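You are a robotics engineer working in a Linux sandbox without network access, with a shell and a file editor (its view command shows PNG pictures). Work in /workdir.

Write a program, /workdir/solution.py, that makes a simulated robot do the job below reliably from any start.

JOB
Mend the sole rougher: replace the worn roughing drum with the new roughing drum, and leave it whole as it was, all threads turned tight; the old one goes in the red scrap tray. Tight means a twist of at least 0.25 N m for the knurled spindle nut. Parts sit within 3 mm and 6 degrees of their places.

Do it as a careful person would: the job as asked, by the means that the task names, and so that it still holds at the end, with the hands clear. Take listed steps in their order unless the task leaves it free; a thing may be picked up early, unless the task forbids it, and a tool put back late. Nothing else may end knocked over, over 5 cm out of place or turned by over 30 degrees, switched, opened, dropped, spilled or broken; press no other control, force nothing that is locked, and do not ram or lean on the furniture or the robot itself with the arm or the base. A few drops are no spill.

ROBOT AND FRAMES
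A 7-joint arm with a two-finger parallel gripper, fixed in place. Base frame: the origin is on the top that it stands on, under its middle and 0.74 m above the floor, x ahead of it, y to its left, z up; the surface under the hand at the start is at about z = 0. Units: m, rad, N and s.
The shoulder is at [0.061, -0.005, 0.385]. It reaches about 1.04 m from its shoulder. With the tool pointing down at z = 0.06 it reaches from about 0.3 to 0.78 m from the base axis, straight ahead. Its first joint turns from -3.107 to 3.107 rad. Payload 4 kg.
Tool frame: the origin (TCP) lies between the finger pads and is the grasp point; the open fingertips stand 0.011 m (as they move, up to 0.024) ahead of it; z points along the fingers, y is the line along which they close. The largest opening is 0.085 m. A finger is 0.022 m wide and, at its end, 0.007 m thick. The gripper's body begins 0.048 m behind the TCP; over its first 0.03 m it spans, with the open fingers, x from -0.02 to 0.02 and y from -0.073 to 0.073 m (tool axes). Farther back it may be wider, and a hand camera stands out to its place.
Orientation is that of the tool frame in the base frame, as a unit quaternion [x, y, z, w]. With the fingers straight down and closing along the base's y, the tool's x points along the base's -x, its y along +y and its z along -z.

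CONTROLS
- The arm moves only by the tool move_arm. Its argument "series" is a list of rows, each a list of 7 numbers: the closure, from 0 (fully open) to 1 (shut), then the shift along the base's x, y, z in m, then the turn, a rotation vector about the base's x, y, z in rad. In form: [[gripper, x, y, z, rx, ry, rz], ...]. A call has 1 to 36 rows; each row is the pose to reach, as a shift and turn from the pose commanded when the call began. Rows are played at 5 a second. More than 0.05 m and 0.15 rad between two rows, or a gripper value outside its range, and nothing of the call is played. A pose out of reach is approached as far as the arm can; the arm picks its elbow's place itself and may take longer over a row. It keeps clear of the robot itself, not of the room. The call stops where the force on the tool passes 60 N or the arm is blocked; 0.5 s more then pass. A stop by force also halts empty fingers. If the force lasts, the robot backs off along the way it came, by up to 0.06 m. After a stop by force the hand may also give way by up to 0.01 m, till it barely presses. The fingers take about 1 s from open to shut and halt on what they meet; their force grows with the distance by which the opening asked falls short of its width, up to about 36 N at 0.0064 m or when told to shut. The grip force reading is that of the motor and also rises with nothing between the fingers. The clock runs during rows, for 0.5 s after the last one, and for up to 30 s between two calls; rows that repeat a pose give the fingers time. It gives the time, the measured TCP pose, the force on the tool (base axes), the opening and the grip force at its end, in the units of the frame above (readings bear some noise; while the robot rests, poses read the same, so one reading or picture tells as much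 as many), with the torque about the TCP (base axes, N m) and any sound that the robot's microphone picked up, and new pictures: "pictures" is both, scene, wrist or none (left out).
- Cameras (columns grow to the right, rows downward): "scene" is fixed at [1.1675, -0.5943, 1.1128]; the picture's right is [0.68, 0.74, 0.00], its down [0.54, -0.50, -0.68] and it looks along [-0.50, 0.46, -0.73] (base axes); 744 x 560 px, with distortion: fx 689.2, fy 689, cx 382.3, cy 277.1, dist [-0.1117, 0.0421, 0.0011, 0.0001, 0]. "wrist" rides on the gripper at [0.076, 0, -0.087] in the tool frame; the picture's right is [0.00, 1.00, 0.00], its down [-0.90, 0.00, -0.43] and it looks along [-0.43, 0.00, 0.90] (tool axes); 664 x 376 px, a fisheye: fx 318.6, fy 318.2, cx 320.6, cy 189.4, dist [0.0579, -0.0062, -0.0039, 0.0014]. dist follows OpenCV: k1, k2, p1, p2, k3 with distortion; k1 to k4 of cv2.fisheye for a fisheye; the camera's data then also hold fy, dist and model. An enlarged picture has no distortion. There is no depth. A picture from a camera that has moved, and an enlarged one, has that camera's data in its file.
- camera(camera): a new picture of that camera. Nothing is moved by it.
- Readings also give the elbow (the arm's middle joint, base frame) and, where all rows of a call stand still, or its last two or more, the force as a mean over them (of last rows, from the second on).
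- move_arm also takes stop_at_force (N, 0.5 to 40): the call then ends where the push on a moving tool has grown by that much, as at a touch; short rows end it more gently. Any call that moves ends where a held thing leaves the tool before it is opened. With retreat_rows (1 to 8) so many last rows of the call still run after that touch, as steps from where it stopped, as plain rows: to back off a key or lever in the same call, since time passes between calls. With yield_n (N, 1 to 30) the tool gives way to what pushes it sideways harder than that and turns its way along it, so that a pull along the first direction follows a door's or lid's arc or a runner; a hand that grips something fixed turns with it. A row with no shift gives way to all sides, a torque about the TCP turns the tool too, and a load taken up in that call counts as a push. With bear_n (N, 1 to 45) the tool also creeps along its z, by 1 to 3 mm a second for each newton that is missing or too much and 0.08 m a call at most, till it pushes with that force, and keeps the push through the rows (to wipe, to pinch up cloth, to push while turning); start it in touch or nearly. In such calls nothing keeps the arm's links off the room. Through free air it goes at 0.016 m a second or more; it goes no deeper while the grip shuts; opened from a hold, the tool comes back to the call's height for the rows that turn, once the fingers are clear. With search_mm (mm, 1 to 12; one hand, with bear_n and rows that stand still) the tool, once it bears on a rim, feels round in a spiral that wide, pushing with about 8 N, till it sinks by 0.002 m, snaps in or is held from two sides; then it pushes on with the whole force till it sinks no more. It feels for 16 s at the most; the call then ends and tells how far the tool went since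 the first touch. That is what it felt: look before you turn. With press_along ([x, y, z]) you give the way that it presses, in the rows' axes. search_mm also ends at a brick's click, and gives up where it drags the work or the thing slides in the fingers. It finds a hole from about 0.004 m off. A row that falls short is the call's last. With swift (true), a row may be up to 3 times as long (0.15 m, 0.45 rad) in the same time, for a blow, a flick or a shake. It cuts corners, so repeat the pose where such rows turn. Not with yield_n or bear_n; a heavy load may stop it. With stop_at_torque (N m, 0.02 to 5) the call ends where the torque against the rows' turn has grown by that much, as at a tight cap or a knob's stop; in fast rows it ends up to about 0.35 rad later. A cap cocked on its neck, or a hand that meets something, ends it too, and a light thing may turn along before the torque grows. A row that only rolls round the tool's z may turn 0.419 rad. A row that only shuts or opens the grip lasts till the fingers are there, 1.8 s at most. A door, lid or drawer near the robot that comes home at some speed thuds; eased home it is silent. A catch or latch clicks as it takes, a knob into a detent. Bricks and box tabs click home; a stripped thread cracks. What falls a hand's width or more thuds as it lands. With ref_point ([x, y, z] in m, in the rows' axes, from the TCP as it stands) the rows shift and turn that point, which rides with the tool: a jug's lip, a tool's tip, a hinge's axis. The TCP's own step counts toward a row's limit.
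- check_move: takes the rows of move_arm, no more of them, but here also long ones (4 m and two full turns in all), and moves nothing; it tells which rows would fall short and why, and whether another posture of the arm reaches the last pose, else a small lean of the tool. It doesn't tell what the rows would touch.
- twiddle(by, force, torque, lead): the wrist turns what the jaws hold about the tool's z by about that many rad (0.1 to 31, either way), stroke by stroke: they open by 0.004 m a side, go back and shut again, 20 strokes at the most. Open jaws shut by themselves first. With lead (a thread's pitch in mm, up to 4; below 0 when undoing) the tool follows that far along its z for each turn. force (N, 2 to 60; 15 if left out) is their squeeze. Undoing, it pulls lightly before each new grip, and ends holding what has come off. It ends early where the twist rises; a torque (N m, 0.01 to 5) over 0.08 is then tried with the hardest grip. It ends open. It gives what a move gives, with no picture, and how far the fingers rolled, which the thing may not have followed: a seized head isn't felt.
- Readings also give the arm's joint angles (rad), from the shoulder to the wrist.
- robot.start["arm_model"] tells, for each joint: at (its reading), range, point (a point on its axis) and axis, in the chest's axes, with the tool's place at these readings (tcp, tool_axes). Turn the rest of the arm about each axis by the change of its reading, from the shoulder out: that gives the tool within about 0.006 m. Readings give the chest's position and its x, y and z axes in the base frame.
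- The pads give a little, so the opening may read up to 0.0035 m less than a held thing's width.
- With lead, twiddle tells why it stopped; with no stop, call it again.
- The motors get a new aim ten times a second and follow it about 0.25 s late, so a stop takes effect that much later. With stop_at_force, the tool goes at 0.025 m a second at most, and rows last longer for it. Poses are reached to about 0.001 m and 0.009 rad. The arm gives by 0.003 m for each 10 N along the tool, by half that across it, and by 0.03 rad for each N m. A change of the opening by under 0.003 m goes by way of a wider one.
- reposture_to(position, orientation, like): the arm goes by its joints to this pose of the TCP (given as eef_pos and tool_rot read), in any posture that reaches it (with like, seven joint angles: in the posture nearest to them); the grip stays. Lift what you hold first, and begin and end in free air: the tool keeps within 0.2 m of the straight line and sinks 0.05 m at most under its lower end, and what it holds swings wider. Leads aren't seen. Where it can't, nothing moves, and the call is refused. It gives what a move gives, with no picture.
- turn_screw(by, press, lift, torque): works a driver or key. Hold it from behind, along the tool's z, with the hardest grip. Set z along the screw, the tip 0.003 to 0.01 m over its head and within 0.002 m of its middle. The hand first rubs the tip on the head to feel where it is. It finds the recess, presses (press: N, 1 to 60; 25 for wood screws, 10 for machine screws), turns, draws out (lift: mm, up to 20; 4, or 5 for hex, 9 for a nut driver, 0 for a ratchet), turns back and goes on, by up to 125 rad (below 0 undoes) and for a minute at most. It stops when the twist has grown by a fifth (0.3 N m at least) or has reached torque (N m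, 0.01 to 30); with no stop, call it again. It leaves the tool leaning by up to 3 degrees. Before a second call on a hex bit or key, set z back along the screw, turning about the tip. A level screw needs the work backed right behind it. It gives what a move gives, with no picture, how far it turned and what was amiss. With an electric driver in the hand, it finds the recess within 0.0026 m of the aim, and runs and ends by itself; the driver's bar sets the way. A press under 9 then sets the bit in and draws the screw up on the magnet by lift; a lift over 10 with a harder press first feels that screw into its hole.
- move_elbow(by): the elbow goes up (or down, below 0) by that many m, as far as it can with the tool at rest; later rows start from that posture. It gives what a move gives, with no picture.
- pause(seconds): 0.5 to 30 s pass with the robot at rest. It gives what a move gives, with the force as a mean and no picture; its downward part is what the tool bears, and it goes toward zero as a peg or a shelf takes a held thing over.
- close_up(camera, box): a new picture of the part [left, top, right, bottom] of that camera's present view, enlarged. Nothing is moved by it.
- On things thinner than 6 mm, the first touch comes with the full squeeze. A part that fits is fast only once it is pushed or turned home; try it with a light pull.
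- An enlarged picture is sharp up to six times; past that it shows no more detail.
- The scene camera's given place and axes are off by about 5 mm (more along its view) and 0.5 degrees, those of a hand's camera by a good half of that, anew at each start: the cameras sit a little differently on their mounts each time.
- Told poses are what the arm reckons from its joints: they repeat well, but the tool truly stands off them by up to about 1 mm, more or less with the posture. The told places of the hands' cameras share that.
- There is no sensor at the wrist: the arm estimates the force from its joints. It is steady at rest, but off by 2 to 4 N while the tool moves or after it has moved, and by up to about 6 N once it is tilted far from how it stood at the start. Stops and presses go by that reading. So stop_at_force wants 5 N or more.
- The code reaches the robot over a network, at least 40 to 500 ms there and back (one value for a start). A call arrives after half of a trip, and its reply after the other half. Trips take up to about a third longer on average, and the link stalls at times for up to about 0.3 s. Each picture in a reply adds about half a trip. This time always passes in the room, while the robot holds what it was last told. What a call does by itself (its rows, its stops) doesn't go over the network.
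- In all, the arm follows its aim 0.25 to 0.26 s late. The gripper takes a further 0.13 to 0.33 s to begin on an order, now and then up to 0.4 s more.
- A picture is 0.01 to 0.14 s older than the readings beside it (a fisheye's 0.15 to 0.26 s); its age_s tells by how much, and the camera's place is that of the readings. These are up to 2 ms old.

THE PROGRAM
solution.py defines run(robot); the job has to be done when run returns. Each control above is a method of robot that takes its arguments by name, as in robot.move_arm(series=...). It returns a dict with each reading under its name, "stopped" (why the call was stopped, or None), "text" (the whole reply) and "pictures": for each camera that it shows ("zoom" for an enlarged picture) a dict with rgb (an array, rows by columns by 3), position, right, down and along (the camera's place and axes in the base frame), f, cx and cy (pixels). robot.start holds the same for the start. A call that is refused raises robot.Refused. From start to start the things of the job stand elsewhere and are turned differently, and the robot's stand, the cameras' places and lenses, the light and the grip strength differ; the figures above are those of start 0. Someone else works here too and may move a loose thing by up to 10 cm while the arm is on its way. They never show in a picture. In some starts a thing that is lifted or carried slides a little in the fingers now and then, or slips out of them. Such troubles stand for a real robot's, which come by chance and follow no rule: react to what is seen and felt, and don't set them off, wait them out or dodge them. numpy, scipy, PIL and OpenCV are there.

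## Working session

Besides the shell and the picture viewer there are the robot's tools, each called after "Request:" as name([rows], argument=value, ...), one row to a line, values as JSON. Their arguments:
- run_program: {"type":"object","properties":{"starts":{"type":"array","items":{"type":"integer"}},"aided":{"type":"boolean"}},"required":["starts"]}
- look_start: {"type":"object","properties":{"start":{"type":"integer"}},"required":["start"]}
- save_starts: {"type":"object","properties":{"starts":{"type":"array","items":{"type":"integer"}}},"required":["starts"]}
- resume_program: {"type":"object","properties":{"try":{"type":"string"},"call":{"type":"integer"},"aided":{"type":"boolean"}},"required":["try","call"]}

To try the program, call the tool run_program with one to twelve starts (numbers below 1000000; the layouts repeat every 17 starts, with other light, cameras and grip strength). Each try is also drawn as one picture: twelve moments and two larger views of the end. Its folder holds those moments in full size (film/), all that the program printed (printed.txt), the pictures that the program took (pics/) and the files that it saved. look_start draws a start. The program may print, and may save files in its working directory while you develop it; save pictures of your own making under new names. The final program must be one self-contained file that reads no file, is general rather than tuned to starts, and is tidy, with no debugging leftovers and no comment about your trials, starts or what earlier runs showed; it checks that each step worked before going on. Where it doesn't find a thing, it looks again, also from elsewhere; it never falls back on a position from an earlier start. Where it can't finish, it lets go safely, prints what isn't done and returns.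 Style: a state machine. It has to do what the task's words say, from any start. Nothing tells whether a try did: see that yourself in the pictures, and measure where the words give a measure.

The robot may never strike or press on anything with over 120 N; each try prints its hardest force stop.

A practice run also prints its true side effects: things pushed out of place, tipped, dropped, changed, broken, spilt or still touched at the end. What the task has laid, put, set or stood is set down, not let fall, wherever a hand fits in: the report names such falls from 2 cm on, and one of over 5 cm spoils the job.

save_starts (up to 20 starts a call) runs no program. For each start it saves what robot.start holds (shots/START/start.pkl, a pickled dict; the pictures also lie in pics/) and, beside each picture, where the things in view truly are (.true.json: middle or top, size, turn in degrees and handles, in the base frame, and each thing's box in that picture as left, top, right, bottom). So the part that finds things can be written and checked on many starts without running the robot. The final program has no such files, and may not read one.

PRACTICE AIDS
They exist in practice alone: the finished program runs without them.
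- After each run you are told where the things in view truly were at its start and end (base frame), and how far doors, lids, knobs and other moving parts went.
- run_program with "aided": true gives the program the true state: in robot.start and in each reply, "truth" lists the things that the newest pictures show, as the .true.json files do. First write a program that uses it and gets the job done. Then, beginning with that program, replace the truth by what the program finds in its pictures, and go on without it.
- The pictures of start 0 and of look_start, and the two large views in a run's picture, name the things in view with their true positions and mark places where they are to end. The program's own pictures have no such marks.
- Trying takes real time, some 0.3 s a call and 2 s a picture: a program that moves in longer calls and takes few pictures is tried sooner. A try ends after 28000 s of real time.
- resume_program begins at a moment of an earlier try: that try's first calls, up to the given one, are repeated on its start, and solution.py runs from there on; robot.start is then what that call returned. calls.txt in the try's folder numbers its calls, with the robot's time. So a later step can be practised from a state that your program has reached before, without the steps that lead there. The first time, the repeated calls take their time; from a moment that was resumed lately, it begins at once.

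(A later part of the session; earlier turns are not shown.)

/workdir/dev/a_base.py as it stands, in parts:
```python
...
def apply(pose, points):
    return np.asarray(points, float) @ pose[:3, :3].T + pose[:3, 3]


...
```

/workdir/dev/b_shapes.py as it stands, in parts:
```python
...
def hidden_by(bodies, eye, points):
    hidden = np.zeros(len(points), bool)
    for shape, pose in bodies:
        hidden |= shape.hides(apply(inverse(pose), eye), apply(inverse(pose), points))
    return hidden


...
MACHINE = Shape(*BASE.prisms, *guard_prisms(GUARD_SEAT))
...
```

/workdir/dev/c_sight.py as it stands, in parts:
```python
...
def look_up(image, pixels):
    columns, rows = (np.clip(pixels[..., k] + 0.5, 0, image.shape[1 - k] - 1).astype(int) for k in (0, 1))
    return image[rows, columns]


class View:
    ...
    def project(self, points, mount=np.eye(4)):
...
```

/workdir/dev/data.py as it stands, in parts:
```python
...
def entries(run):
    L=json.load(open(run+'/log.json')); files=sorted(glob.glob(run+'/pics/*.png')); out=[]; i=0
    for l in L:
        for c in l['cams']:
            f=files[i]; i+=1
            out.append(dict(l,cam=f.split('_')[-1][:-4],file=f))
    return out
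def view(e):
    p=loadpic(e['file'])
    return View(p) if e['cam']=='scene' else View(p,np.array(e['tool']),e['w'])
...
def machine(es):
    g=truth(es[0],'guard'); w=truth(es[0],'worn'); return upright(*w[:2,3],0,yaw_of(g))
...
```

```bash
cd /workdir && tail -c +29001 dev/e_job.py
```

```text
f.places[part], self.sight(self.arm.look())
        if sighting.rating < SEEN:
            raise Setback("it is not where it was")
        self.places[part] = found = self.settled(sighting.pose)
        change = found @ inverse(believed)
        if part is not guard:
            pivot, moved = (apply(pose, part.shape.middle) for pose in (believed, found))
            change = shifted(swivelled(np.eye(4), pivot, np.cross(believed[:3, 2], found[:3, 2])), moved - pivot)
        if apart(found, believed) > tolerance or np.linalg.norm(turn_between(np.eye(4), change)) > 0.2:
            return False
        self.grip = self.grip._replace(tool=change @ self.grip.tool, pose=change @ self.grip.pose)
        return True

    def grasp(self):
        tool, hold = self.grip.tool, self.grip.hold
        self.arm.line(backed(tool, 0.03))
        if self.arm.press_to(tool, 8) and np.linalg.norm((self.arm.aim - tool)[:3, 3]) > 0.002:
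            self.failures.append(tool)
            raise Setback("the fingers have met something")
        if self.part is nut and self.on_axis(self.grip.pose):
            return State.UNSCREW
        return self.close_on(hold.width - SQUEEZE, inverse(tool) @ self.grip.pose)

    def close_on(self, width, held):
        self.arm.set_fingers(width)
        if abs(self.arm.reading["opening"] - self.grip.hold.width) > 0.004:
            self.failures.append(self.grip.tool)
            raise Setback("the fingers have not closed on it")
        self.arm.held_width, self.held, self.fallen = self.grip.hold.width, held, False
        del self.places[self.part]
        return State.LIFT

    def unscrew(self):
        self.tight, options = False, {}
        for _ in range(5):
            why = self.arm.twiddle(by=-25, force=20, lead=-0.85 * PITCH, **options)
            if "come off" in why:
                state = self.close_on(self.grip.hold.width - 0.0072, inverse(self.grip.tool) @ self.grip.pose)
                unwound = raised(self.grip.tool, self.arm.aim[2, 3] + 0.004 - self.grip.tool[2, 3])
                self.arm.travel(unwound, ON_TABLE)
                return state
            options = {"torque": 1.5} if why else {}
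        raise Setback("it does not come off")

    def lift(self):
        pose = self.arm.aim @ self.held
        foot = frame((*pose[:2, 3], bottom_of(self.part, pose)))
        self.arm.line(raised(self.arm.aim, self.hover_height(foot)), 0.015)
        return State.CARRY

    def carry(self):
        """Takes the part over its place, and looks at how it is held and, at the tray, where that now stands."""
        for _ in range(5):
            tool = self.plan_setting()
            if self.goal != IN_TRAY:
                self.travel(raised(tool, self.hover_height(self.setting)))
                self.measure_held(self.arm.look())
                if np.linalg.norm(turn_between(tool, self.placing(self.setting))) < 0.08:
                    return State.LOWER
                continue
            self.travel(raised(tool, 0.14))
            for height in (0.14, 0.06):
                self.arm.line(raised(self.placing(self.setting), height))
                view = self.arm.look()
                self.measure_held(view)
                before, self.tray = self.tray, self.sight_tray(view)
                self.setting[:2, 3] = self.tray[:2, 3]
                if apart(before, self.tray) > 0.01:
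                    break
            else:
                return State.LOWER
        raise Setback("it, or its place, does not keep still")

    def sight_tray(self, view):
        turns, around = turns_of(TRAY, np.pi / 2), self.tray[:3, 3]
        others = [body for body in self.bodies() if body[0] is not TRAY_WALLS]
        others.append((self.part.shape, self.arm.tool @ self.held))
        sighting = search(TRAY, [view], turns, around, 0.13, LEVEL, others)
        return sighting.pose if sighting.rating > SEEN else self.find_on_table("scrap tray", TRAY, turns, [], around)

    def lower(self):
        """Lowers the part till it rests, and makes sure that it has come all the way down."""
        part, fitting = self.part, self.goal == SEATED
        rest = THREAD_START if part is nut and fitting else self.setting[2, 3]
        tool = raised(self.placing(self.setting), rest - self.setting[2, 3])
        self.arm.line(raised(tool, 0.015 + (SPINDLE_TOP - rest if fitting else 0)))
        for _ in range(4):
            if not self.arm.press_to(raised(tool, -0.009), 12 if fitting else 8):
                break
            short = self.arm.aim[2, 3] - tool[2, 3]
            if short > 0.0025 and self.measure_held(self.arm.look()) > GLIMPSED:
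                short = bottom_of(part, self.arm.tool @ self.held) - rest
            if short < (0.003 if fitting else 0.008):
                return State.SCREW if part is nut and fitting else State.RELEASE
            if not fitting:
                break
            self.arm.feel_down()
            tool = shifted(tool, (self.arm.aim - tool)[:3, 3] * (1, 1, 0))
        self.failures.append(tool)
        raise Setback("it has not come to rest in its place")

    def screw(self):
        start, why = self.arm.aim[2, 3], ""
        self.held, self.arm.held_width, self.places[nut] = None, None, self.setting
        while not why and start - self.arm.aim[2, 3] < SPINDLE_TOP - nut.seat + 0.002:
            why = self.arm.twiddle(by=25, force=30, lead=PITCH, torque=SNUG)
        self.tight = "torque asked for" in why and start - self.arm.aim[2, 3] > 0.005
        if self.tight:
            self.arm.twiddle(by=2, force=60, torque=FIRM)
        return State.RELEASE

    def release(self):
        """Lets go, backs off and looks at where the part has come to lie."""
        part = self.part
        toppling = self.held is not None and lean_of(self.arm.aim @ self.held) > 0.3
        self.places[part], self.held = self.setting, None
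        self.arm.set_fingers(self.grip.hold.width + 0.014)
        self.arm.line(backed(self.arm.aim, 0.07), 0.015)
        if toppling:
            return State.HUNT
        sighting = self.sight(self.arm.look())
        if sighting.rating < SEEN:
            raise Setback("it is not seen where it was put")
        self.places[part] = self.settled(sighting.pose) if self.goal != IN_TRAY else sighting.pose
        if self.goal == self.steps[0][1] and not self.achieved(*self.steps[0]):
            raise Setback("it does not sit as it should")
        return State.CHOOSE

    def hunt(self):
        """Looks from high above for a part whose place is in doubt, and follows up the best leads from close by."""
        part, visited = self.part, []
        self.arm.set_fingers(max(self.arm.width, self.arm.reading["opening"] + 0.012))
        self.arm.rise(min(0.3, self.arm.aim[2, 3] + 0.07))
        lost = self.places[part][:3, 3]
        self.places[part] = frame(lost * (1, 1, 0)) if part is guard else self.places[part]
        self.arm.width = WIDEST
        for place, views in self.look_about(lost):
            found = []
            for lead in self.find_fallen(views[:2], place, 0.3):
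                if lead.rating < 0.3 or len(found) == 3 or best_of(found).rating > PLAIN:
                    break
                middle = apply(lead.pose, part.shape.middle)
                if all(np.linalg.norm(middle - other) > 0.015 for other in visited):
                    visited.append(middle)
                    found.append(self.examine(lead.pose))
            if best_of(found).rating > SEEN:
                self.places[part] = self.settled(best_of(found).pose)
                return State.CHOOSE
        print(f"The {part.name} is nowhere to be seen.")
        return State.GIVE_UP

    def give_up(self):
        """Sets down whatever is still held."""
        if self.held is not None:
            self.steps.insert(0, (self.part, ASIDE))
            try:
                for state in (self.lift, self.carry, self.lower, self.release):
                    state()
            finally:
                self.steps.pop(0)
        return State.FINISH

    def finish(self):
        for part, goal in self.steps:
            print(f"Not done: the {part.name} is not {goal}.")
        if not self.steps:
            print("The sole rougher is mended.")
        self.arm.set_fingers(max(self.arm.width, self.arm.reading["opening"] + 0.012))
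        self.arm.rise(0.34)
        return State.DONE


def run(robot):
    Mending(robot).run()
```

```bash
cd /workdir && cat dev/data.py dev/bench.py dev/sb.py dev/hb.py dev/z_log.py dev/z_drop.py; cat /tmp/t2.py /tmp/t5.py; cat tr.sh seg.sh; ls runs | tr '\n' ' '; df -h . | tail -1
```

```text
import json,glob,os,pickle,time
src=''.join(open(f'/workdir/dev/{n}.py').read() for n in ('a_base','b_shapes','c_sight','d_arm','e_job'))
exec(compile(src,'core','exec'))
np.set_printoptions(precision=2,suppress=True,linewidth=200)
NAMES={'guard':'spindle guard','nut':'knurled spindle nut','flange':'clamp flange','brush':'brass brush','spacer':'spindle spacer','worn':'worn roughing drum','new':'new roughing drum'}
SH={'guard':GUARD,'nut':NUT,'flange':FLANGE,'brush':BRUSH,'spacer':SPACER,'worn':WORN_DRUM,'new':NEW_DRUM}
def loadpic(path):
    d=json.load(open(path.replace('.png','.json'))); d['rgb']=cv2.imread(path)[:,:,::-1].copy()
    if 'model' not in d or d['model'] is None: d['model']='radial'; d['dist']=[0]*5; d['fy']=d['f']
    return d
def entries(run):
    L=json.load(open(run+'/log.json')); files=sorted(glob.glob(run+'/pics/*.png')); out=[]; i=0
    for l in L:
        for c in l['cams']:
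            f=files[i]; i+=1
            out.append(dict(l,cam=f.split('_')[-1][:-4],file=f))
    return out
def view(e):
    p=loadpic(e['file'])
    return View(p) if e['cam']=='scene' else View(p,np.array(e['tool']),e['w'])
def truth(e,k):
    for t in e['truth'] or []:
        if t['name']==NAMES[k]:
            p=upright(*t['centre'][:2],t['centre'][2]-t['size'][2]/2,np.radians(t['yaw']))
            return p@frame((0,-0.013,0)) if k=='guard' else p
def machine(es):
    g=truth(es[0],'guard'); w=truth(es[0],'worn'); return upright(*w[:2,3],0,yaw_of(g))
def draw(v,bodies,scale=2,mask=True):
    im=cv2.resize(np.ascontiguousarray(v.lens['rgb'][:,:,::-1]),None,fx=scale,fy=scale,interpolation=cv2.INTER_CUBIC)
    if mask:
        for c in cv2.findContours((v.open<.5).astype(np.uint8),cv2.RETR_LIST,cv2.CHAIN_APPROX_NONE)[0]: cv2.polylines(im,[c*scale],True,(255,255,0),1)
    for s,p in bodies:
        P=apply(p,s.edges_facing(apply(inverse(p),v.pose[:3,3]))[:,0]); P=P[~hidden_by(bodies,v.pose[:3,3],P)]
        for u in v.project(P):
            if np.abs(u).max()<5000: cv2.circle(im,tuple(np.round(((u+.5)*scale-.5)*8).astype(int)),8,(255,0,255),-1,cv2.LINE_AA,3)
    return im
def sheet(ims,cols,path):
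    h=max(i.shape[0] for i in ims); w=max(i.shape[1] for i in ims); o=np.zeros((h*((len(ims)-1)//cols+1),w*cols,3),np.uint8)
    for k,i in enumerate(ims): o[k//cols*h:k//cols*h+i.shape[0],k%cols*w:k%cols*w+i.shape[1]]=i
    cv2.imwrite(path,o)
RUNS=[r for r in sorted(glob.glob('/workdir/runs/009_*')+glob.glob('/workdir/runs/010_*'))]
def ortho(v,pose,z,hx,hy,res,grid=.01):
    a=np.arange(-hx,hx,res); b=np.arange(hy,-hy,-res); A,B=np.meshgrid(a,b)
    im=cv2.remap(np.ascontiguousarray(v.lens['rgb'][:,:,::-1]),v.project(apply(pose,np.stack([A,B,A*0+z],-1))).astype(np.float32),None,cv2.INTER_CUBIC)
    for x in np.arange(-int(hx/grid),int(hx/grid)+1)*grid:
        for y in np.arange(-int(hy/grid),int(hy/grid)+1)*grid:
            cv2.circle(im,(int(round((x+hx)/res)),int(round((hy-y)/res))),2 if abs(x/.05-round(x/.05))<1e-6 and abs(y/.05-round(y/.05))<1e-6 else 1,(255,0,255),-1)
    return im
def shot(k):
    st=pickle.load(open(f'/workdir/shots/{k}/start.pkl','rb'))
    tr=[]
    for c in ('scene','wrist'):
        d=json.load(open(f'/workdir/shots/{k}/pics/000_{c}.true.json')); tr+=d if isinstance(d,list) else d['things']
    tool=frame(st['eef_pos'],Rotation.from_quat(st['tool_rot']).as_rotvec())
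    return dict(truth=tr),View(st['pictures']['scene']),View(st['pictures']['wrist'],tool,st['opening'])
def other(e,name):
    for t in e['truth'] or []:
        if name in t['name']: return upright(*t.get('top',t.get('centre'))[:2],0,np.radians(t['yaw']))
def calibrate(es):
    m=machine(es); sv=[view(e) for e in es if e['tag']=='survey']
    s=fit(MACHINE,m,sv,[.003,.003,.0003,0,0,.05],[],[.003]*3+[.006]*3,(10,8,6,4,3,2,2)); return s
def cview(e,mount):
    p=loadpic(e['file'])
    return View(p) if e['cam']=='scene' else View(p,np.array(e['tool']),e['w'],mount)
def coord(f,p,steps):
    p=list(p)
    for st in steps:
        for k in range(len(p)):
            xs=np.array([-2,-1,0,1,2])*st; ys=[]
            for x in xs: q=list(p); q[k]+=x; ys.append(f(q))
            a,b,c=np.polyfit(xs,ys,2); p[k]+=float(np.clip(-b/2/a,-2*st,2*st)) if a<0 else xs[np.argmax(ys)]
    return p
def sup(v,s,p,o=()):
    pts,n,f,m=v.match(s,p,o,2,np.eye(4)); miss=((v.project(apply(p,pts))-f)*n).sum(1); return np.minimum(2.5*m,1)*np.exp(-miss**2)
exec(open('/workdir/dev/data.py').read())
PARTS={p.name:p for p in [guard,nut,flange,brush,spacer,worn_drum,new_drum]}
TN={'guard':'spindle guard','spindle nut':'knurled spindle nut','clamp flange':'clamp flange','brass brush':'brass brush','spacer':'spindle spacer','worn drum':'worn roughing drum','new drum':'new roughing drum'}
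def load(f):
    d=pickle.load(open(f,'rb'))
    class R: start=dict(eef_pos=d['tool'][:3,3],tool_rot=Rotation.from_matrix(d['tool'][:3,:3]).as_quat(),opening=d['w'],pictures={'wrist':d['pic']})
    m=Mending(R); m.arm.mount=d['mount']; m.machine,m.tray,m.leaflet=d['machine'],d['tray'],d['leaflet']
    m.places={PARTS[k]:v for k,v in d['places'].items()}; p=PARTS[d['part']]; m.steps=[(p,d['goal'])]
    m.grip=Grasp(0,None,None,p.holds[d['hold']]); m.held=d.get('held')
    t=[t for t in d['truth'] or [] if t['name']==TN[d['part']]]
    return m,m.arm.view(),(t[0] if t else None),d
def error(m,pose,t):
    if t is None or pose is None: return np.zeros(3),0
    return (apply(pose,m.part.shape.middle)-t['centre'])*1e3,np.degrees(lean_of(pose))-t['tilt']
def crop(v,bodies,label,box=(170,90,470,340),scale=2):
    im=draw(v,bodies,scale,False)[box[1]*scale:box[3]*scale,box[0]*scale:box[2]*scale].copy(); cv2.putText(im,label,(5,20),0,.6,(0,0,255),2); return im
def fallen(f):
    m,_,t,d=load(f); vs=[]
    for lens,pose,op in d['views']:
        v=View(lens); v.pose=pose; v.open=op; v.colours=v.colours*op; vs.append(v)
    return m,vs,t,d
exec(open('/workdir/dev/bench.py').read())
import sys
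R=collections.defaultdict(list)
for f in sorted(sum((glob.glob(f'/workdir/runs/{a}/sight_*.pkl') for a in sys.argv[1:]),[]))[::2]:
    m,v,t,d=load(f); s=m.sight(v); e,l=error(m,s.pose,t); R[m.part.name,d['tag'].split()[0]].append((s.rating,np.linalg.norm(e),f[14:]))
for k,v in sorted(R.items()):
    v.sort(); print(k,len(v),'median %.2f'%v[len(v)//2][0],'lowest',[('%.2f'%a,'%.1f'%b,c) for a,b,c in v[:2]],'worst err %.1f'%max(b for a,b,c in v))
exec(open('/workdir/dev/bench.py').read())
import sys
def mh(self,view,W=0.015,doubt=(0.002,0.002,0.003,0.03,0.03,0.1),keep=6):
    part, tool = self.part, self.arm.tool
    before = tool @ self.held
    pivot = apply(before, self.grip.hold.centre)
    def merit(sighting):
        slide = apply(sighting[1], self.grip.hold.centre) - pivot
        swivel = turn_between(before, sighting[1]) @ tool[:3, 1]
        return sighting[0] - W * np.sum((np.r_[slide, swivel] / (0.003, 0.003, 0.01, 0.1)) ** 2)
    steps = 0.0005 * tool[:3, [0, 1]].T
    swivels = np.linspace(-0.12, 0.12, 7 if part is guard else 3)
    guesses=[raised(swivelled(before @ turn, pivot, by * tool[:3, 1]), -slide) for turn in turns_of(part.shape, part.period if part is nut else 0) for slide in (-0.004, 0, 0.004, 0.008, 0.012) for by in swivels]
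    scans = sorted((view.scan(part.shape, pose, steps) for pose in guesses), key=merit, reverse=True)
    best = max((fit(part.shape, pose, [view], doubt, self.bodies()) for pose in [before, *(pose for _, pose in scans[:keep])]), key=merit)
    if best.rating > 0.35:
        self.held = inverse(tool) @ best.pose
    return best.rating
V={'old':Mending.measure_held,'a':mh,'b':lambda m,v:mh(m,v,0.03),'c':lambda m,v:mh(m,v,0.015,(0.001,0.001,0.002,0.015,0.015,0.1)),'d':lambda m,v:mh(m,v,0.03,(0.001,0.001,0.002,0.015,0.015,0.1)),'e':lambda m,v:mh(m,v,0.03,(0.0005,0.0005,0.001,0.008,0.008,0.1))}
rng=np.random.default_rng(0); res=collections.defaultdict(list)
for f in sorted(glob.glob('/workdir/runs/*/held_*.pkl')):
    m,v,t,d=load(f)
    if t is None or t['tilt']>1: continue
    P=d['tool']@m.held; e,l=error(m,P,t)
    if np.linalg.norm(e)>4.5 or abs(l)>1.5: continue
    if m.part is nut: P=shifted(P,-e*1e-3-.0012*UP)
    for case in range(3):
        s=0 if case==0 else rng.uniform(.002,.010); a=0 if case<2 else rng.choice([-1,1])*rng.uniform(.05,.12)
        piv=apply(P,m.grip.hold.centre); Q=shifted(swivelled(P,piv,a*d['tool'][:3,1]),s*UP+rng.normal(0,.0005,3))
        for k in sys.argv[1:]:
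            m.held=inverse(d['tool'])@Q; r=V[k](m,v); E=d['tool']@m.held
            foot=(E-P)[:3,3]*1e3
            res[k,m.part.name,case].append((np.hypot(*foot[:2]),abs(foot[2]),np.degrees(lean_of(E)),r))
for key in sorted(res):
    a=np.array(res[key]); print(key,len(a),'xy %.1f/%.1f z %.1f/%.1f lean %.1f/%.1f rating %.2f/%.2f'%(a[:,0].mean(),a[:,0].max(),a[:,1].mean(),a[:,1].max(),a[:,2].mean(),a[:,2].max(),a[:,3].mean(),a[:,3].min()))


# ---- DEV ONLY
import json as _json, time as _time, pickle as _pickle
np.set_printoptions(precision=1,suppress=True,linewidth=200)
_N={'guard':'spindle guard','spindle nut':'knurled spindle nut','clamp flange':'clamp flange','brass brush':'brass brush','spacer':'spindle spacer','worn drum':'worn roughing drum','new drum':'new roughing drum'}
_LIMIT=400
class _Tap:
    def __init__(s,r):
        s.r=r; s.start=r.start; s.Refused=r.Refused; s.log=[]; s.tag='start'; s.n=0; s.out=open('trace.txt','w'); s.truth=None; s.note(r.start)
    def note(s,x):
        if x.get('pictures'):
            s.truth=x.get('truth')
            s.log.append(dict(tag=s.tag,call=s.n,tool=frame(x['eef_pos'],Rotation.from_quat(x['tool_rot']).as_rotvec()).tolist(),w=x['opening'],cams=list(x['pictures']),truth=x.get('truth')))
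            _json.dump(s.log,open('log.json','w'))
    def say(s,*a): print(*a,file=s.out,flush=True)
    def __getattr__(s,name):
        def call(**k):
            assert s.n<_LIMIT,'too many calls'
            x=getattr(s.r,name)(**k); s.n+=1; s.note(x)
            extra=[l[:150] for l in x['text'].split('\n') if l and not l.startswith('joints allow') and l.split(':')[0] not in ('mean force','time_s','eef_pos','tool_rot','contact_force','moment','opening','grasp_force','joint angles','elbow','chest position','chest axes')]
            s.say(f"  {s.n} {name}[{len(k.get('series',[]))}{' '+k['pictures'] if 'pictures' in k else ''}] t={x['time_s']} p={x['eef_pos']} F={x['contact_force']} w={x['opening']} g={x['grasp_force']} q={np.round(x['joint angles'],2).tolist()}",extra or '')
            return x
        return call
    def err(s,part,pose):
        if pose is None: return 'none'
        for t in s.truth or []:
            if t['name']==_N[part.name]:
                return f"err={(apply(pose,part.shape.middle)-t['centre'])*1e3} lean={np.degrees(lean_of(pose)):.1f}/{t['tilt']}"+(f" yaw={np.degrees(wrap((yaw_of(pose)-np.radians(t['yaw']))*2*np.pi/part.period))*part.period/2/np.pi:.1f}" if part.period else '')
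        return f'at={pose[:3,3]*1e3} lean={np.degrees(lean_of(pose)):.1f}'
def _wrap(cls,name,before=None,after=None):
    f=getattr(cls,name)
    def g(self,*a,**k):
        if before: before(self,*a)
        r=f(self,*a,**k)
        if after: after(self,r,*a)
        return r
    setattr(cls,name,g)
def _hook(tap):
    for st in State:
        if st is not State.DONE:
            def b(m,st=st):
                tap.tag=st.name.lower()+' '+(m.part.name if m.steps else ''); tap.say('STATE',tap.tag,m.steps[0][1] if m.steps else '')
                if st is State.GRASP: tap.say('  grip cost %.2f'%m.grip.cost,np.round(joints_for(m.grip.tool),2).tolist())
            _wrap(Mending,st.name.lower(),b)
    _wrap(Mending,'sight',lambda m,v:dump('sight',m,v),lambda m,r,v:tap.say(f'  SIGHT {tap.tag} {r.rating:.2f}',tap.err(m.part,r.pose)))
    def bf(m,views,*a): dump('fallen',m,None,views=[(v.lens,v.pose,v.open) for v in views],args=a)
    _wrap(Mending,'find_fallen',bf,lambda m,r,*a:(tap.say(f'  FALLEN {tap.tag} {best_of(r).rating:.2f}',tap.err(m.part,best_of(r).pose)),))
    def dump(kind,m,v,**k):
        pic={a:b for a,b in m.arm.reading['pictures']['wrist'].items()}
        _pickle.dump(dict(pic=pic,tool=m.arm.tool,w=m.arm.reading['opening'],mount=m.arm.mount,part=m.part.name,goal=m.steps[0][1],tag=tap.tag,call=tap.n,truth=tap.truth,machine=m.machine,tray=m.tray,leaflet=m.leaflet,places={p.name:q for p,q in m.places.items()},hold=int(m.grip is not None and m.grip.hold is not m.part.holds[0]),**k),open(f'{kind}_{tap.n:03d}.pkl','wb'))
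    def bh(m,v): m._h=m.held; dump('held',m,v,held=m.held)
    _wrap(Mending,'measure_held',bh,lambda m,r,v:tap.say(f'  HELD {tap.tag} {r:.2f} shift={(m.held-m._h)[:3,3]*1e3}',tap.err(m.part,m.arm.tool@m.held)))
    _wrap(Mending,'calibrate',None,lambda m,r,v:tap.say('  CAL',m.machine[:3,3]*1e3,'%.2f'%np.degrees(yaw_of(m.machine)),m.arm.mount[:3,3]*1e3,np.round(np.degrees(turn_between(np.eye(4),m.arm.mount)),2).tolist(),tap.err(guard,raised(m.machine,.034))))
    _wrap(Mending,'survey',None,lambda m,r:tap.say('  SURVEY tray',m.tray[:3,3]*1e3,'leaflet',None if m.leaflet is None else m.leaflet[:3,3]*1e3,'drum',m.places[new_drum][:3,3]*1e3))
    _wrap(Mending,'recover',lambda m,st,e:(tap.say('SETBACK',st,repr(e)),print('call',tap.n,end=' ')))
    _wrap(Arm,'unwind',lambda a,h:tap.say('  UNWIND'))
def run(robot):
    tap=_Tap(robot); _hook(tap); m=Mending(tap); m.run(); tap.say('END',m.steps==[]); print('cpu %.0f'%_time.process_time())

# ---- DEV ONLY: deliberate drops
_LIMIT=900
_run0=run
_ODDS=lambda part: 0.0 if part is guard else 0.6
_PHASES=(.3,.6,.1)
def run(robot):
    rng=np.random.default_rng(int(abs(robot.start['pictures']['scene']['position'][0])*1e6))
    st=dict(m=None,plan={},arm=None)
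    play0=Arm.play
    def armed(name):
        f=getattr(Mending,name)
        def g(m):
            st['m']=m; key=len(m.steps)
            if key not in st['plan']: st['plan'][key]=rng.choice(['lift','carry','lower'],p=_PHASES) if rng.random()<_ODDS(m.part) else None
            st['arm']=name if st['plan'][key]==name else None
            try: return f(m)
            finally: st['arm']=None
        setattr(Mending,name,g)
    for n in ('lift','carry','lower'): armed(n)
    def play(a,poses,**o):
        if st['arm'] and a.held_width and (len(poses)>2 or st['arm']=='lower'):
            name=st['arm']; st['arm']=None; st['plan'][len(st['m'].steps)]=None
            k=int(rng.integers(max(1,int(.6*len(poses))) if name=='lift' else 1,len(poses)+1)); play0(a,poses[:k],**o)
            w=a.held_width; a.set_fingers(w+.006); print('DROP',name,st['m'].part.name,np.round(a.aim[:3,3],3).tolist(),end=' ')
            raise Dropped('let fall')
        return play0(a,poses,**o)
    Arm.play=play
    _run0(robot)
exec(open('/workdir/dev/bench.py').read())
import sys
for f in sys.argv[1:]:
    m,vs,t,d=fallen(f); t0=time.time()
    s=best_of(m.find_fallen(vs[:2] if len(d["args"])==2 else vs,*d["args"])); e,l=error(m,s.pose,t); print(f[-32:],m.part.name,'%.2f'%s.rating,e,'dlean %.0f'%l,'truth',t and (t['centre'],t['tilt']),'%.0fs'%(time.time()-t0),flush=True)
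exec(open('/workdir/dev/data.py').read())
def hsv(c): return cv2.cvtColor(np.float32(c).reshape(1,1,3)/255,cv2.COLOR_RGB2HSV).ravel()
def selfest(rgb):
    s=cv2.cvtColor(cv2.GaussianBlur(rgb.astype(np.float32),(0,0),1)/255,cv2.COLOR_RGB2HSV)
    ok=cv2.inRange(s,(15,.07,.3),(75,.5,1))>0
    return np.median(rgb[ok],0),ok.mean()
rows=[];ims=[]
for k in list(range(300,340)):
    e,sc,wr=shot(k); g=truth(e,'guard'); 
    if g is None: print(k,'no guard'); continue
    m=upright(*g[:2,3],0,yaw_of(g))
    x,y=np.meshgrid(np.arange(-.2,.4,.01),np.arange(-.22,.08,.01)); cells=apply(m,np.column_stack([x.ravel(),y.ravel(),0*x.ravel()]))
    o=[]
    for v in (sc,wr):
        px=v.project(cells); ok=(look_up(v.open,px)>0)&~hidden_by([(MACHINE,m)],v.pose[:3,3],cells)
        c=np.median(look_up(v.lens['rgb'],px[ok]),0) if ok.sum()>100 else np.full(3,np.nan); s,fr=selfest(v.lens['rgb'])
        o+=[*hsv(c),*hsv(s),fr]
    rows.append(o); print(k,np.array(o))
    ims.append(np.vstack([cv2.resize(sc.lens['rgb'],(240,180),interpolation=cv2.INTER_AREA),cv2.resize(wr.lens['rgb'],(240,136),interpolation=cv2.INTER_AREA)])[:,:,::-1])
print(np.nanpercentile(rows,[0,10,50,90,100],axis=0)); sheet(ims,8,'/tmp/m.png')
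#!/bin/bash
grep -v '^  [0-9]* \(move_arm\|twiddle\|reposture\)' $1/trace.txt | grep -v '^STATE \(choose\|lift\|carry\|grasp\|release\|lower\)' | cut -c1-${2:-200}
#!/bin/bash
# seg.sh run from to
awk -v a=$2 -v b=$3 '/^  [0-9]+ /{n=$1} n>=a && n<=b' $1/trace.txt | grep -v '^STATE choose' | sed 's/stopped in row \([0-9]*\): the force on the tool changed.*/TOUCH \1/' | ( [ -z "$4" ] && sed 's/ q=\[[^]]*\]//' || cat ) | cut -c1-330
002_start7 003_start7 004_start7 005_start7 006_start7 007_start7 008_start0 008_start3 008_start8 009_start0 009_start3 009_start8 010_start1 010_start11 010_start12 010_start15 010_start2 010_start4 010_start5 010_start9 011_start4 012_start9 013_start0 014_start0 014_start1 014_start12 014_start14 014_start3 014_start5 014_start8 014_start9 015_start0 016_start1 017_start1 017_start6 018_start6 019_start6 020_start6 021_start2 021_start3 021_start4 021_start5 021_start7 021_start9 022_start0 022_start10 022_start11 022_start12 022_start13 022_start14 022_start15 022_start16 022_start8 023_start102 023_start103 023_start104 023_start112 023_start114 023_start12 024_start0 024_start1 024_start3 024_start4 024_start5 024_start7 025_start0 025_start1 025_start2 025_start3 025_start4 025_start5 025_start6 025_start8 026_start204 026_start205 026_start206 026_start207 026_start208 026_start209 027_start205 028_start204 028_start205 028_start210 028_start211 028_start212 028_start213 028_start214 028_start215 028_start216 028_start217 028_start218 028_start219 /dev/vda        252G  5.6G   76G   7% /
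```

```bash
cd /workdir && cat > /tmp/t6.py <<'EOF'
exec(open('/workdir/dev/data.py').read())
import sys
def hsv(c): return cv2.cvtColor(np.float32(c).reshape(1,1,3)/255,cv2.COLOR_RGB2HSV).ravel()
for r in sys.argv[1:]:
    es=entries(r); m=machine(es)
    x,y=np.meshgrid(np.arange(-.35,.4,.01),np.arange(-.22,.1,.01)); cells=apply(m,np.column_stack([x.ravel(),y.ravel(),0*x.ravel()]))
    print(r)
    for e in es[:10]+es[10::5]:
        v=view(e); px=v.project(cells); ok=(look_up(v.open,px)>0)&~hidden_by([(MACHINE,m)],v.pose[:3,3],cells)
        c=look_up(v.lens['rgb'],px[ok])
        if ok.sum()>50: print('  %-5s %-24s'%(e['cam'],e['tag']),ok.sum(),np.median(c,0),hsv(np.median(c,0)),'p80',np.percentile(c,80,axis=0),'mean img',v.lens['rgb'].mean((0,1)))
EOF
python3 /tmp/t6.py runs/028_start218 runs/028_start216 runs/028_start210
```

```text
runs/028_start218
  scene start                    1920 [216. 190. 156.] [34.    0.28  0.85] p80 [244. 216. 178.] mean img [172.4  162.   137.99]
  wrist start                    1139 [217. 186. 150.] [32.24  0.31  0.85] p80 [229. 197. 159.] mean img [116.75 130.16 100.24]
  wrist survey guard             1547 [236. 195. 157.] [28.86  0.33  0.93] p80 [254. 221. 179.] mean img [177.23 155.45 126.14]
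  wrist survey guard             1418 [213. 173. 139.] [27.57  0.35  0.84] p80 [232. 201. 163.] mean img [163.93 139.16 108.61]
  wrist survey guard             886 [226.5 193.  154. ] [32.28  0.32  0.89] p80 [243. 208. 167.] mean img [168.71 154.91 121.2 ]
  wrist survey guard             1712 [223.  187.  150.5] [30.21  0.33  0.87] p80 [254. 219. 177.] mean img [150.49 138.52 106.32]
  wrist survey guard             1952 [239. 201. 162.] [30.39  0.32  0.94] p80 [255. 232. 188.] mean img [143.78 144.45 113.89]
  scene survey guard             1920 [219. 193. 158.] [34.43  0.28  0.86] p80 [243. 215. 177.] mean img [173.57 162.97 138.73]
  wrist survey guard             1153 [215. 182. 146.] [31.3   0.32  0.84] p80 [234. 200. 161.] mean img [157.52 147.69 120.39]
  wrist carry guard              747 [222. 181. 136.] [31.4   0.39  0.87] p80 [242. 195. 154.] mean img [139.97 137.23 101.14]
  wrist release guard            784 [218. 180. 138.] [31.5   0.37  0.85] p80 [239.4 196.  154. ] mean img [139.62 138.55 105.76]
  wrist hunt clamp flange        736 [212. 179. 143.] [31.3   0.33  0.83] p80 [222. 187. 150.] mean img [173.89 150.87 126.2 ]
  wrist hunt clamp flange        309 [207. 174. 139.] [30.88  0.33  0.81] p80 [215. 181. 145.] mean img [157.14 134.31 110.18]
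  wrist hunt clamp flange        651 [206. 161. 129.] [24.94  0.37  0.81] p80 [229. 196. 157.] mean img [156.56 142.51 113.3 ]
  wrist hunt clamp flange        498 [224.   93.5  78.5] [6.19 0.65 0.88] p80 [255.  233.6 189. ] mean img [168.58 140.63 115.03]
  wrist hunt clamp flange        922 [214. 174. 138.] [28.42  0.36  0.84] p80 [236. 195. 155.] mean img [172.23 142.57 115.14]
  wrist release brass brush      631 [187. 143. 113.] [24.32  0.4   0.73] p80 [215. 174. 139.] mean img [133.61 121.91  96.92]
  scene carry worn drum          1920 [213. 184. 150.] [32.38  0.3   0.84] p80 [239. 211. 174.] mean img [167.47 157.37 133.91]
  wrist carry worn drum          1337 [182. 145. 115.] [26.87  0.37  0.71] p80 [228. 197. 160.] mean img [126.09 119.87  97.22]
  wrist carry worn drum          902 [237. 202. 162.] [32.    0.32  0.93] p80 [248. 214. 173.] mean img [173.8  145.55 119.83]
  wrist carry new drum           875 [212. 176. 141.] [29.58  0.33  0.83] p80 [255. 235. 191.] mean img [175.02 150.2  123.05]
  wrist release spacer           460 [220. 186. 148.] [31.67  0.33  0.86] p80 [230.  196.2 157. ] mean img [147.6  137.92 112.24]
  wrist approach clamp flange    375 [246. 212. 170.] [33.16  0.31  0.96] p80 [252. 218. 176.] mean img [163.37 144.71 119.68]
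  wrist hunt clamp flange        372 [254. 218. 177.] [31.95  0.3   1.  ] p80 [255. 230. 185.] mean img [173.36 154.1  127.05]
  wrist hunt clamp flange        1314 [217. 182. 146.] [30.42  0.33  0.85] p80 [255. 226. 183.] mean img [149.72 134.38 105.59]
  scene hunt clamp flange        1920 [217. 191. 156.] [34.43  0.28  0.85] p80 [245. 218. 180.] mean img [173.1  163.38 139.16]
  wrist hunt clamp flange        1312 [234. 197. 158.] [30.79  0.32  0.92] p80 [255. 242. 196.] mean img [160.51 143.77 113.93]
  wrist hunt clamp flange        839 [210. 177. 141.] [31.3   0.33  0.82] p80 [233. 197. 157.] mean img [171.26 143.33 115.1 ]
  wrist hunt clamp flange        367 [254. 232. 187.] [40.3   0.26  1.  ] p80 [255. 243. 196.] mean img [181.85 163.17 134.79]
  wrist hunt clamp flange        1298 [201. 168. 135.] [30.    0.33  0.79] p80 [248. 214. 173.] mean img [143.09 126.41  99.55]
  wrist hunt clamp flange        1911 [215. 181. 144.] [31.27  0.33  0.84] p80 [249. 215. 174.] mean img [133.92 128.02 101.95]
  wrist hunt clamp flange        625 [216. 183. 147.] [31.3   0.32  0.85] p80 [232.2 200.  161. ] mean img [152.17 138.56 111.87]
  wrist approach clamp flange    373 [254. 231. 186.] [39.71  0.27  1.  ] p80 [255. 238. 192.] mean img [178.02 158.85 131.62]
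  wrist hunt clamp flange        509 [206.  91.  84.] [3.44 0.59 0.81] p80 [255. 252. 204.] mean img [173.93 148.92 121.85]
  wrist hunt clamp flange        999 [199. 166. 132.] [30.45  0.34  0.78] p80 [223. 187. 150.] mean img [162.91 137.33 110.9 ]
  wrist approach clamp flange    125 [237. 200. 164.] [29.59  0.31  0.93] p80 [255. 223. 181.] mean img [159.75 142.14 117.95]
  wrist hunt clamp flange        374 [254. 230. 186.] [38.82  0.27  1.  ] p80 [255. 241. 195.] mean img [181.06 162.04 133.73]
runs/028_start216
  scene start                    2014 [175. 164. 145.] [38.    0.17  0.69] p80 [198.4 190.  168. ] mean img [134.44 144.59 135.19]
  wrist start                    1104 [211. 203. 185.] [41.54  0.12  0.83] p80 [220. 213. 194.] mean img [113.19 139.55 123.73]
  wrist survey guard             1351 [153. 143. 129.] [35.    0.16  0.6 ] p80 [187. 178. 163.] mean img [140.14 139.61 130.93]
  wrist survey guard             1177 [139. 127. 113.] [32.31  0.19  0.55] p80 [177. 168. 153.] mean img [129.79 127.12 114.67]
  wrist survey guard             1242 [155. 149. 133.] [43.64  0.14  0.61] p80 [184.  180.  163.8] mean img [108.55 118.78 104.11]
  wrist survey guard             1530 [168.5 156.  140. ] [33.68  0.17  0.66] p80 [194. 186. 169.] mean img [127.65 131.28 117.01]
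  wrist survey guard             1850 [165. 154. 142.] [31.3   0.14  0.65] p80 [191. 185. 168.] mean img [117.93 127.73 116.1 ]
  scene survey guard             2014 [169. 154. 135.] [33.53  0.2   0.66] p80 [197. 189. 167.] mean img [134.59 144.87 135.46]
  wrist survey guard             1490 [163. 157. 144.] [41.05  0.12  0.64] p80 [200. 194. 176.] mean img [109.32 126.75 115.85]
  wrist carry guard              562 [164.  141.   83.5] [42.86  0.49  0.64] p80 [182. 162. 143.] mean img [ 92.54 107.22  89.74]
  wrist release guard            656 [168. 147.  95.] [42.74  0.43  0.66] p80 [189. 166. 144.] mean img [ 96.39 112.76  98.08]
  wrist hunt spindle nut         738 [164.5 113.   88. ] [19.61  0.47  0.65] p80 [203. 174. 158.] mean img [136.72 129.69 119.31]
  wrist hunt spindle nut         1689 [134. 114. 100.] [24.71  0.25  0.53] p80 [167. 155. 140.] mean img [113.11 114.53 103.25]
  wrist approach spindle nut     742 [130.  77.  71.] [6.1  0.45 0.51] p80 [178. 154. 141.] mean img [109.72 110.26 105.12]
  wrist hunt spindle nut         732 [144. 116.  98.] [23.48  0.32  0.56] p80 [180. 171. 155.] mean img [121.32 113.23 102.49]
  wrist hunt spindle nut         1231 [159. 136. 105.] [34.44  0.34  0.62] p80 [194. 177. 151.] mean img [135.99 123.67 105.4 ]
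  wrist hunt spindle nut         1488 [162. 146. 122.] [36.    0.25  0.64] p80 [196. 185. 162.] mean img [143.52 144.74 134.6 ]
  wrist hunt spindle nut         1077 [155. 130. 105.] [30.    0.32  0.61] p80 [175. 166. 147.] mean img [136.61 123.67 108.06]
  wrist hunt spindle nut         694 [173.5 141.  114. ] [27.23  0.34  0.68] p80 [209.  196.8 178.4] mean img [138.28 128.25 114.88]
  wrist hunt spindle nut         971 [144. 111.  94.] [20.4   0.35  0.56] p80 [190. 184. 166.] mean img [116.18 106.39  93.95]
  wrist hunt spindle nut         776 [158. 154. 140.] [46.67  0.11  0.62] p80 [175. 171. 156.] mean img [131.26 134.63 126.7 ]
  scene hunt spindle nut         2014 [145. 123. 102.] [29.3   0.3   0.57] p80 [188. 179. 157.] mean img [134.27 144.64 135.19]
  wrist hunt spindle nut         663 [114. 111. 101.] [46.15  0.11  0.45] p80 [161. 157. 142.] mean img [121.42 123.94 117.08]
  wrist hunt spindle nut         1209 [153. 131.  94.] [37.63  0.39  0.6 ] p80 [188.  178.  142.4] mean img [132.84 117.69  97.18]
  wrist hunt spindle nut         901 [155. 132. 109.] [30.    0.3   0.61] p80 [183. 163. 148.] mean img [122.84 125.84 110.6 ]
  wrist hunt spindle nut         801 [173. 144. 127.] [22.17  0.27  0.68] p80 [209. 201. 184.] mean img [149.09 140.75 127.43]
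  wrist hunt spindle nut         1741 [160. 148. 128.] [37.5   0.2   0.63] p80 [198. 180. 159.] mean img [ 91.48 114.77 103.04]
  wrist hunt spindle nut         1868 [175.  166.5 148. ] [41.11  0.15  0.69] p80 [207. 198. 171.] mean img [133.9  136.87 125.15]
  wrist hunt spindle nut         835 [154. 150. 137.] [45.88  0.11  0.6 ] p80 [170. 167. 152.] mean img [108.7  112.43 107.85]
  wrist hunt spindle nut         787 [167. 122.  93.] [23.51  0.44  0.65] p80 [205. 181. 165.] mean img [133.5  127.79 117.09]
  wrist hunt spindle nut         803 [109. 108. 102.] [51.43  0.06  0.43] p80 [166.6 163.  148. ] mean img [126.24 128.63 121.52]
  wrist hunt spindle nut         1918 [161. 146. 130.] [30.97  0.19  0.63] p80 [189. 178. 161.] mean img [125.95 133.26 121.87]
  scene hunt spindle nut         2014 [168. 149. 129.] [30.77  0.23  0.66] p80 [197. 186. 164.] mean img [134.53 144.81 135.31]
  wrist hunt spindle nut         1212 [139.  125.5 111. ] [31.07  0.2   0.55] p80 [185. 179. 162.] mean img [139.56 140.13 130.18]
  wrist hunt spindle nut         798 [165. 162. 147.] [50.    0.11  0.65] p80 [182. 178. 162.] mean img [114.31 120.51 114.51]
  wrist hunt spindle nut         730 [57. 60. 63.] [210.     0.1    0.25] p80 [166. 162. 148.] mean img [108.99 113.8  110.52]
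runs/028_start210
  scene start                    1894 [190. 183. 160.] [46.    0.16  0.75] p80 [214. 207. 180.] mean img [147.91 149.63 137.81]
  wrist start                    1391 [218. 212. 187.] [48.39  0.14  0.85] p80 [235. 229. 201.] mean img [110.42 138.93 120.1 ]
  wrist survey guard             1466 [213. 205. 180.] [45.45  0.15  0.84] p80 [223. 217. 192.] mean img [151.88 153.07 136.15]
  wrist survey guard             1287 [199. 192. 169.] [46.    0.15  0.78] p80 [209. 203. 180.] mean img [145.61 142.86 122.81]
  wrist survey guard             896 [214. 206. 181.] [45.45  0.15  0.84] p80 [226. 220. 193.] mean img [158.55 160.33 138.56]
  wrist survey guard             1570 [223.  216.  189.5] [47.46  0.15  0.87] p80 [250. 244. 215.] mean img [142.79 150.79 127.08]
  wrist survey guard             1854 [215.  207.5 182. ] [46.36  0.15  0.84] p80 [245. 238. 210.] mean img [126.08 142.06 123.28]
  scene survey guard             1894 [188. 181. 159.] [45.52  0.15  0.74] p80 [211. 204. 178.] mean img [148.83 150.61 138.88]
  wrist survey guard             1179 [209. 200. 175.] [44.12  0.16  0.82] p80 [228. 221. 194.] mean img [155.55 161.18 144.99]
  wrist carry guard              729 [204. 191. 158.] [43.04  0.23  0.8 ] p80 [224. 206. 176.] mean img [125.2  141.33 115.74]
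  wrist release guard            765 [181. 171. 144.] [43.78  0.2   0.71] p80 [201.  186.2 159. ] mean img [113.19 129.04 109.02]
  wrist carry brass brush        589 [222. 214. 188.] [45.88  0.15  0.87] p80 [235.  228.4 201.4] mean img [163.98 162.78 141.85]
  wrist carry worn drum          1197 [201. 191. 165.] [43.33  0.18  0.79] p80 [223. 213. 185.] mean img [152.32 148.36 133.24]
  wrist approach new drum        1146 [202. 195. 170.] [46.87  0.16  0.79] p80 [211. 205. 180.] mean img [138.22 151.45 130.84]
  wrist approach spacer          136 [208.  200.5 176.5] [45.71  0.15  0.82] p80 [230. 223. 198.] mean img [129.38 124.25 112.76]
  wrist carry brass brush        626 [197.  180.5 151. ] [38.48  0.23  0.77] p80 [215. 208. 181.] mean img [138.48 140.16 120.41]
  wrist release clamp flange     639 [194. 174. 146.] [35.    0.25  0.76] p80 [213. 206. 179.] mean img [140.86 143.54 125.21]
  wrist approach guard           839 [180. 172. 146.] [45.88  0.19  0.71] p80 [199. 186. 159.] mean img [110.11 127.05 109.81]
```

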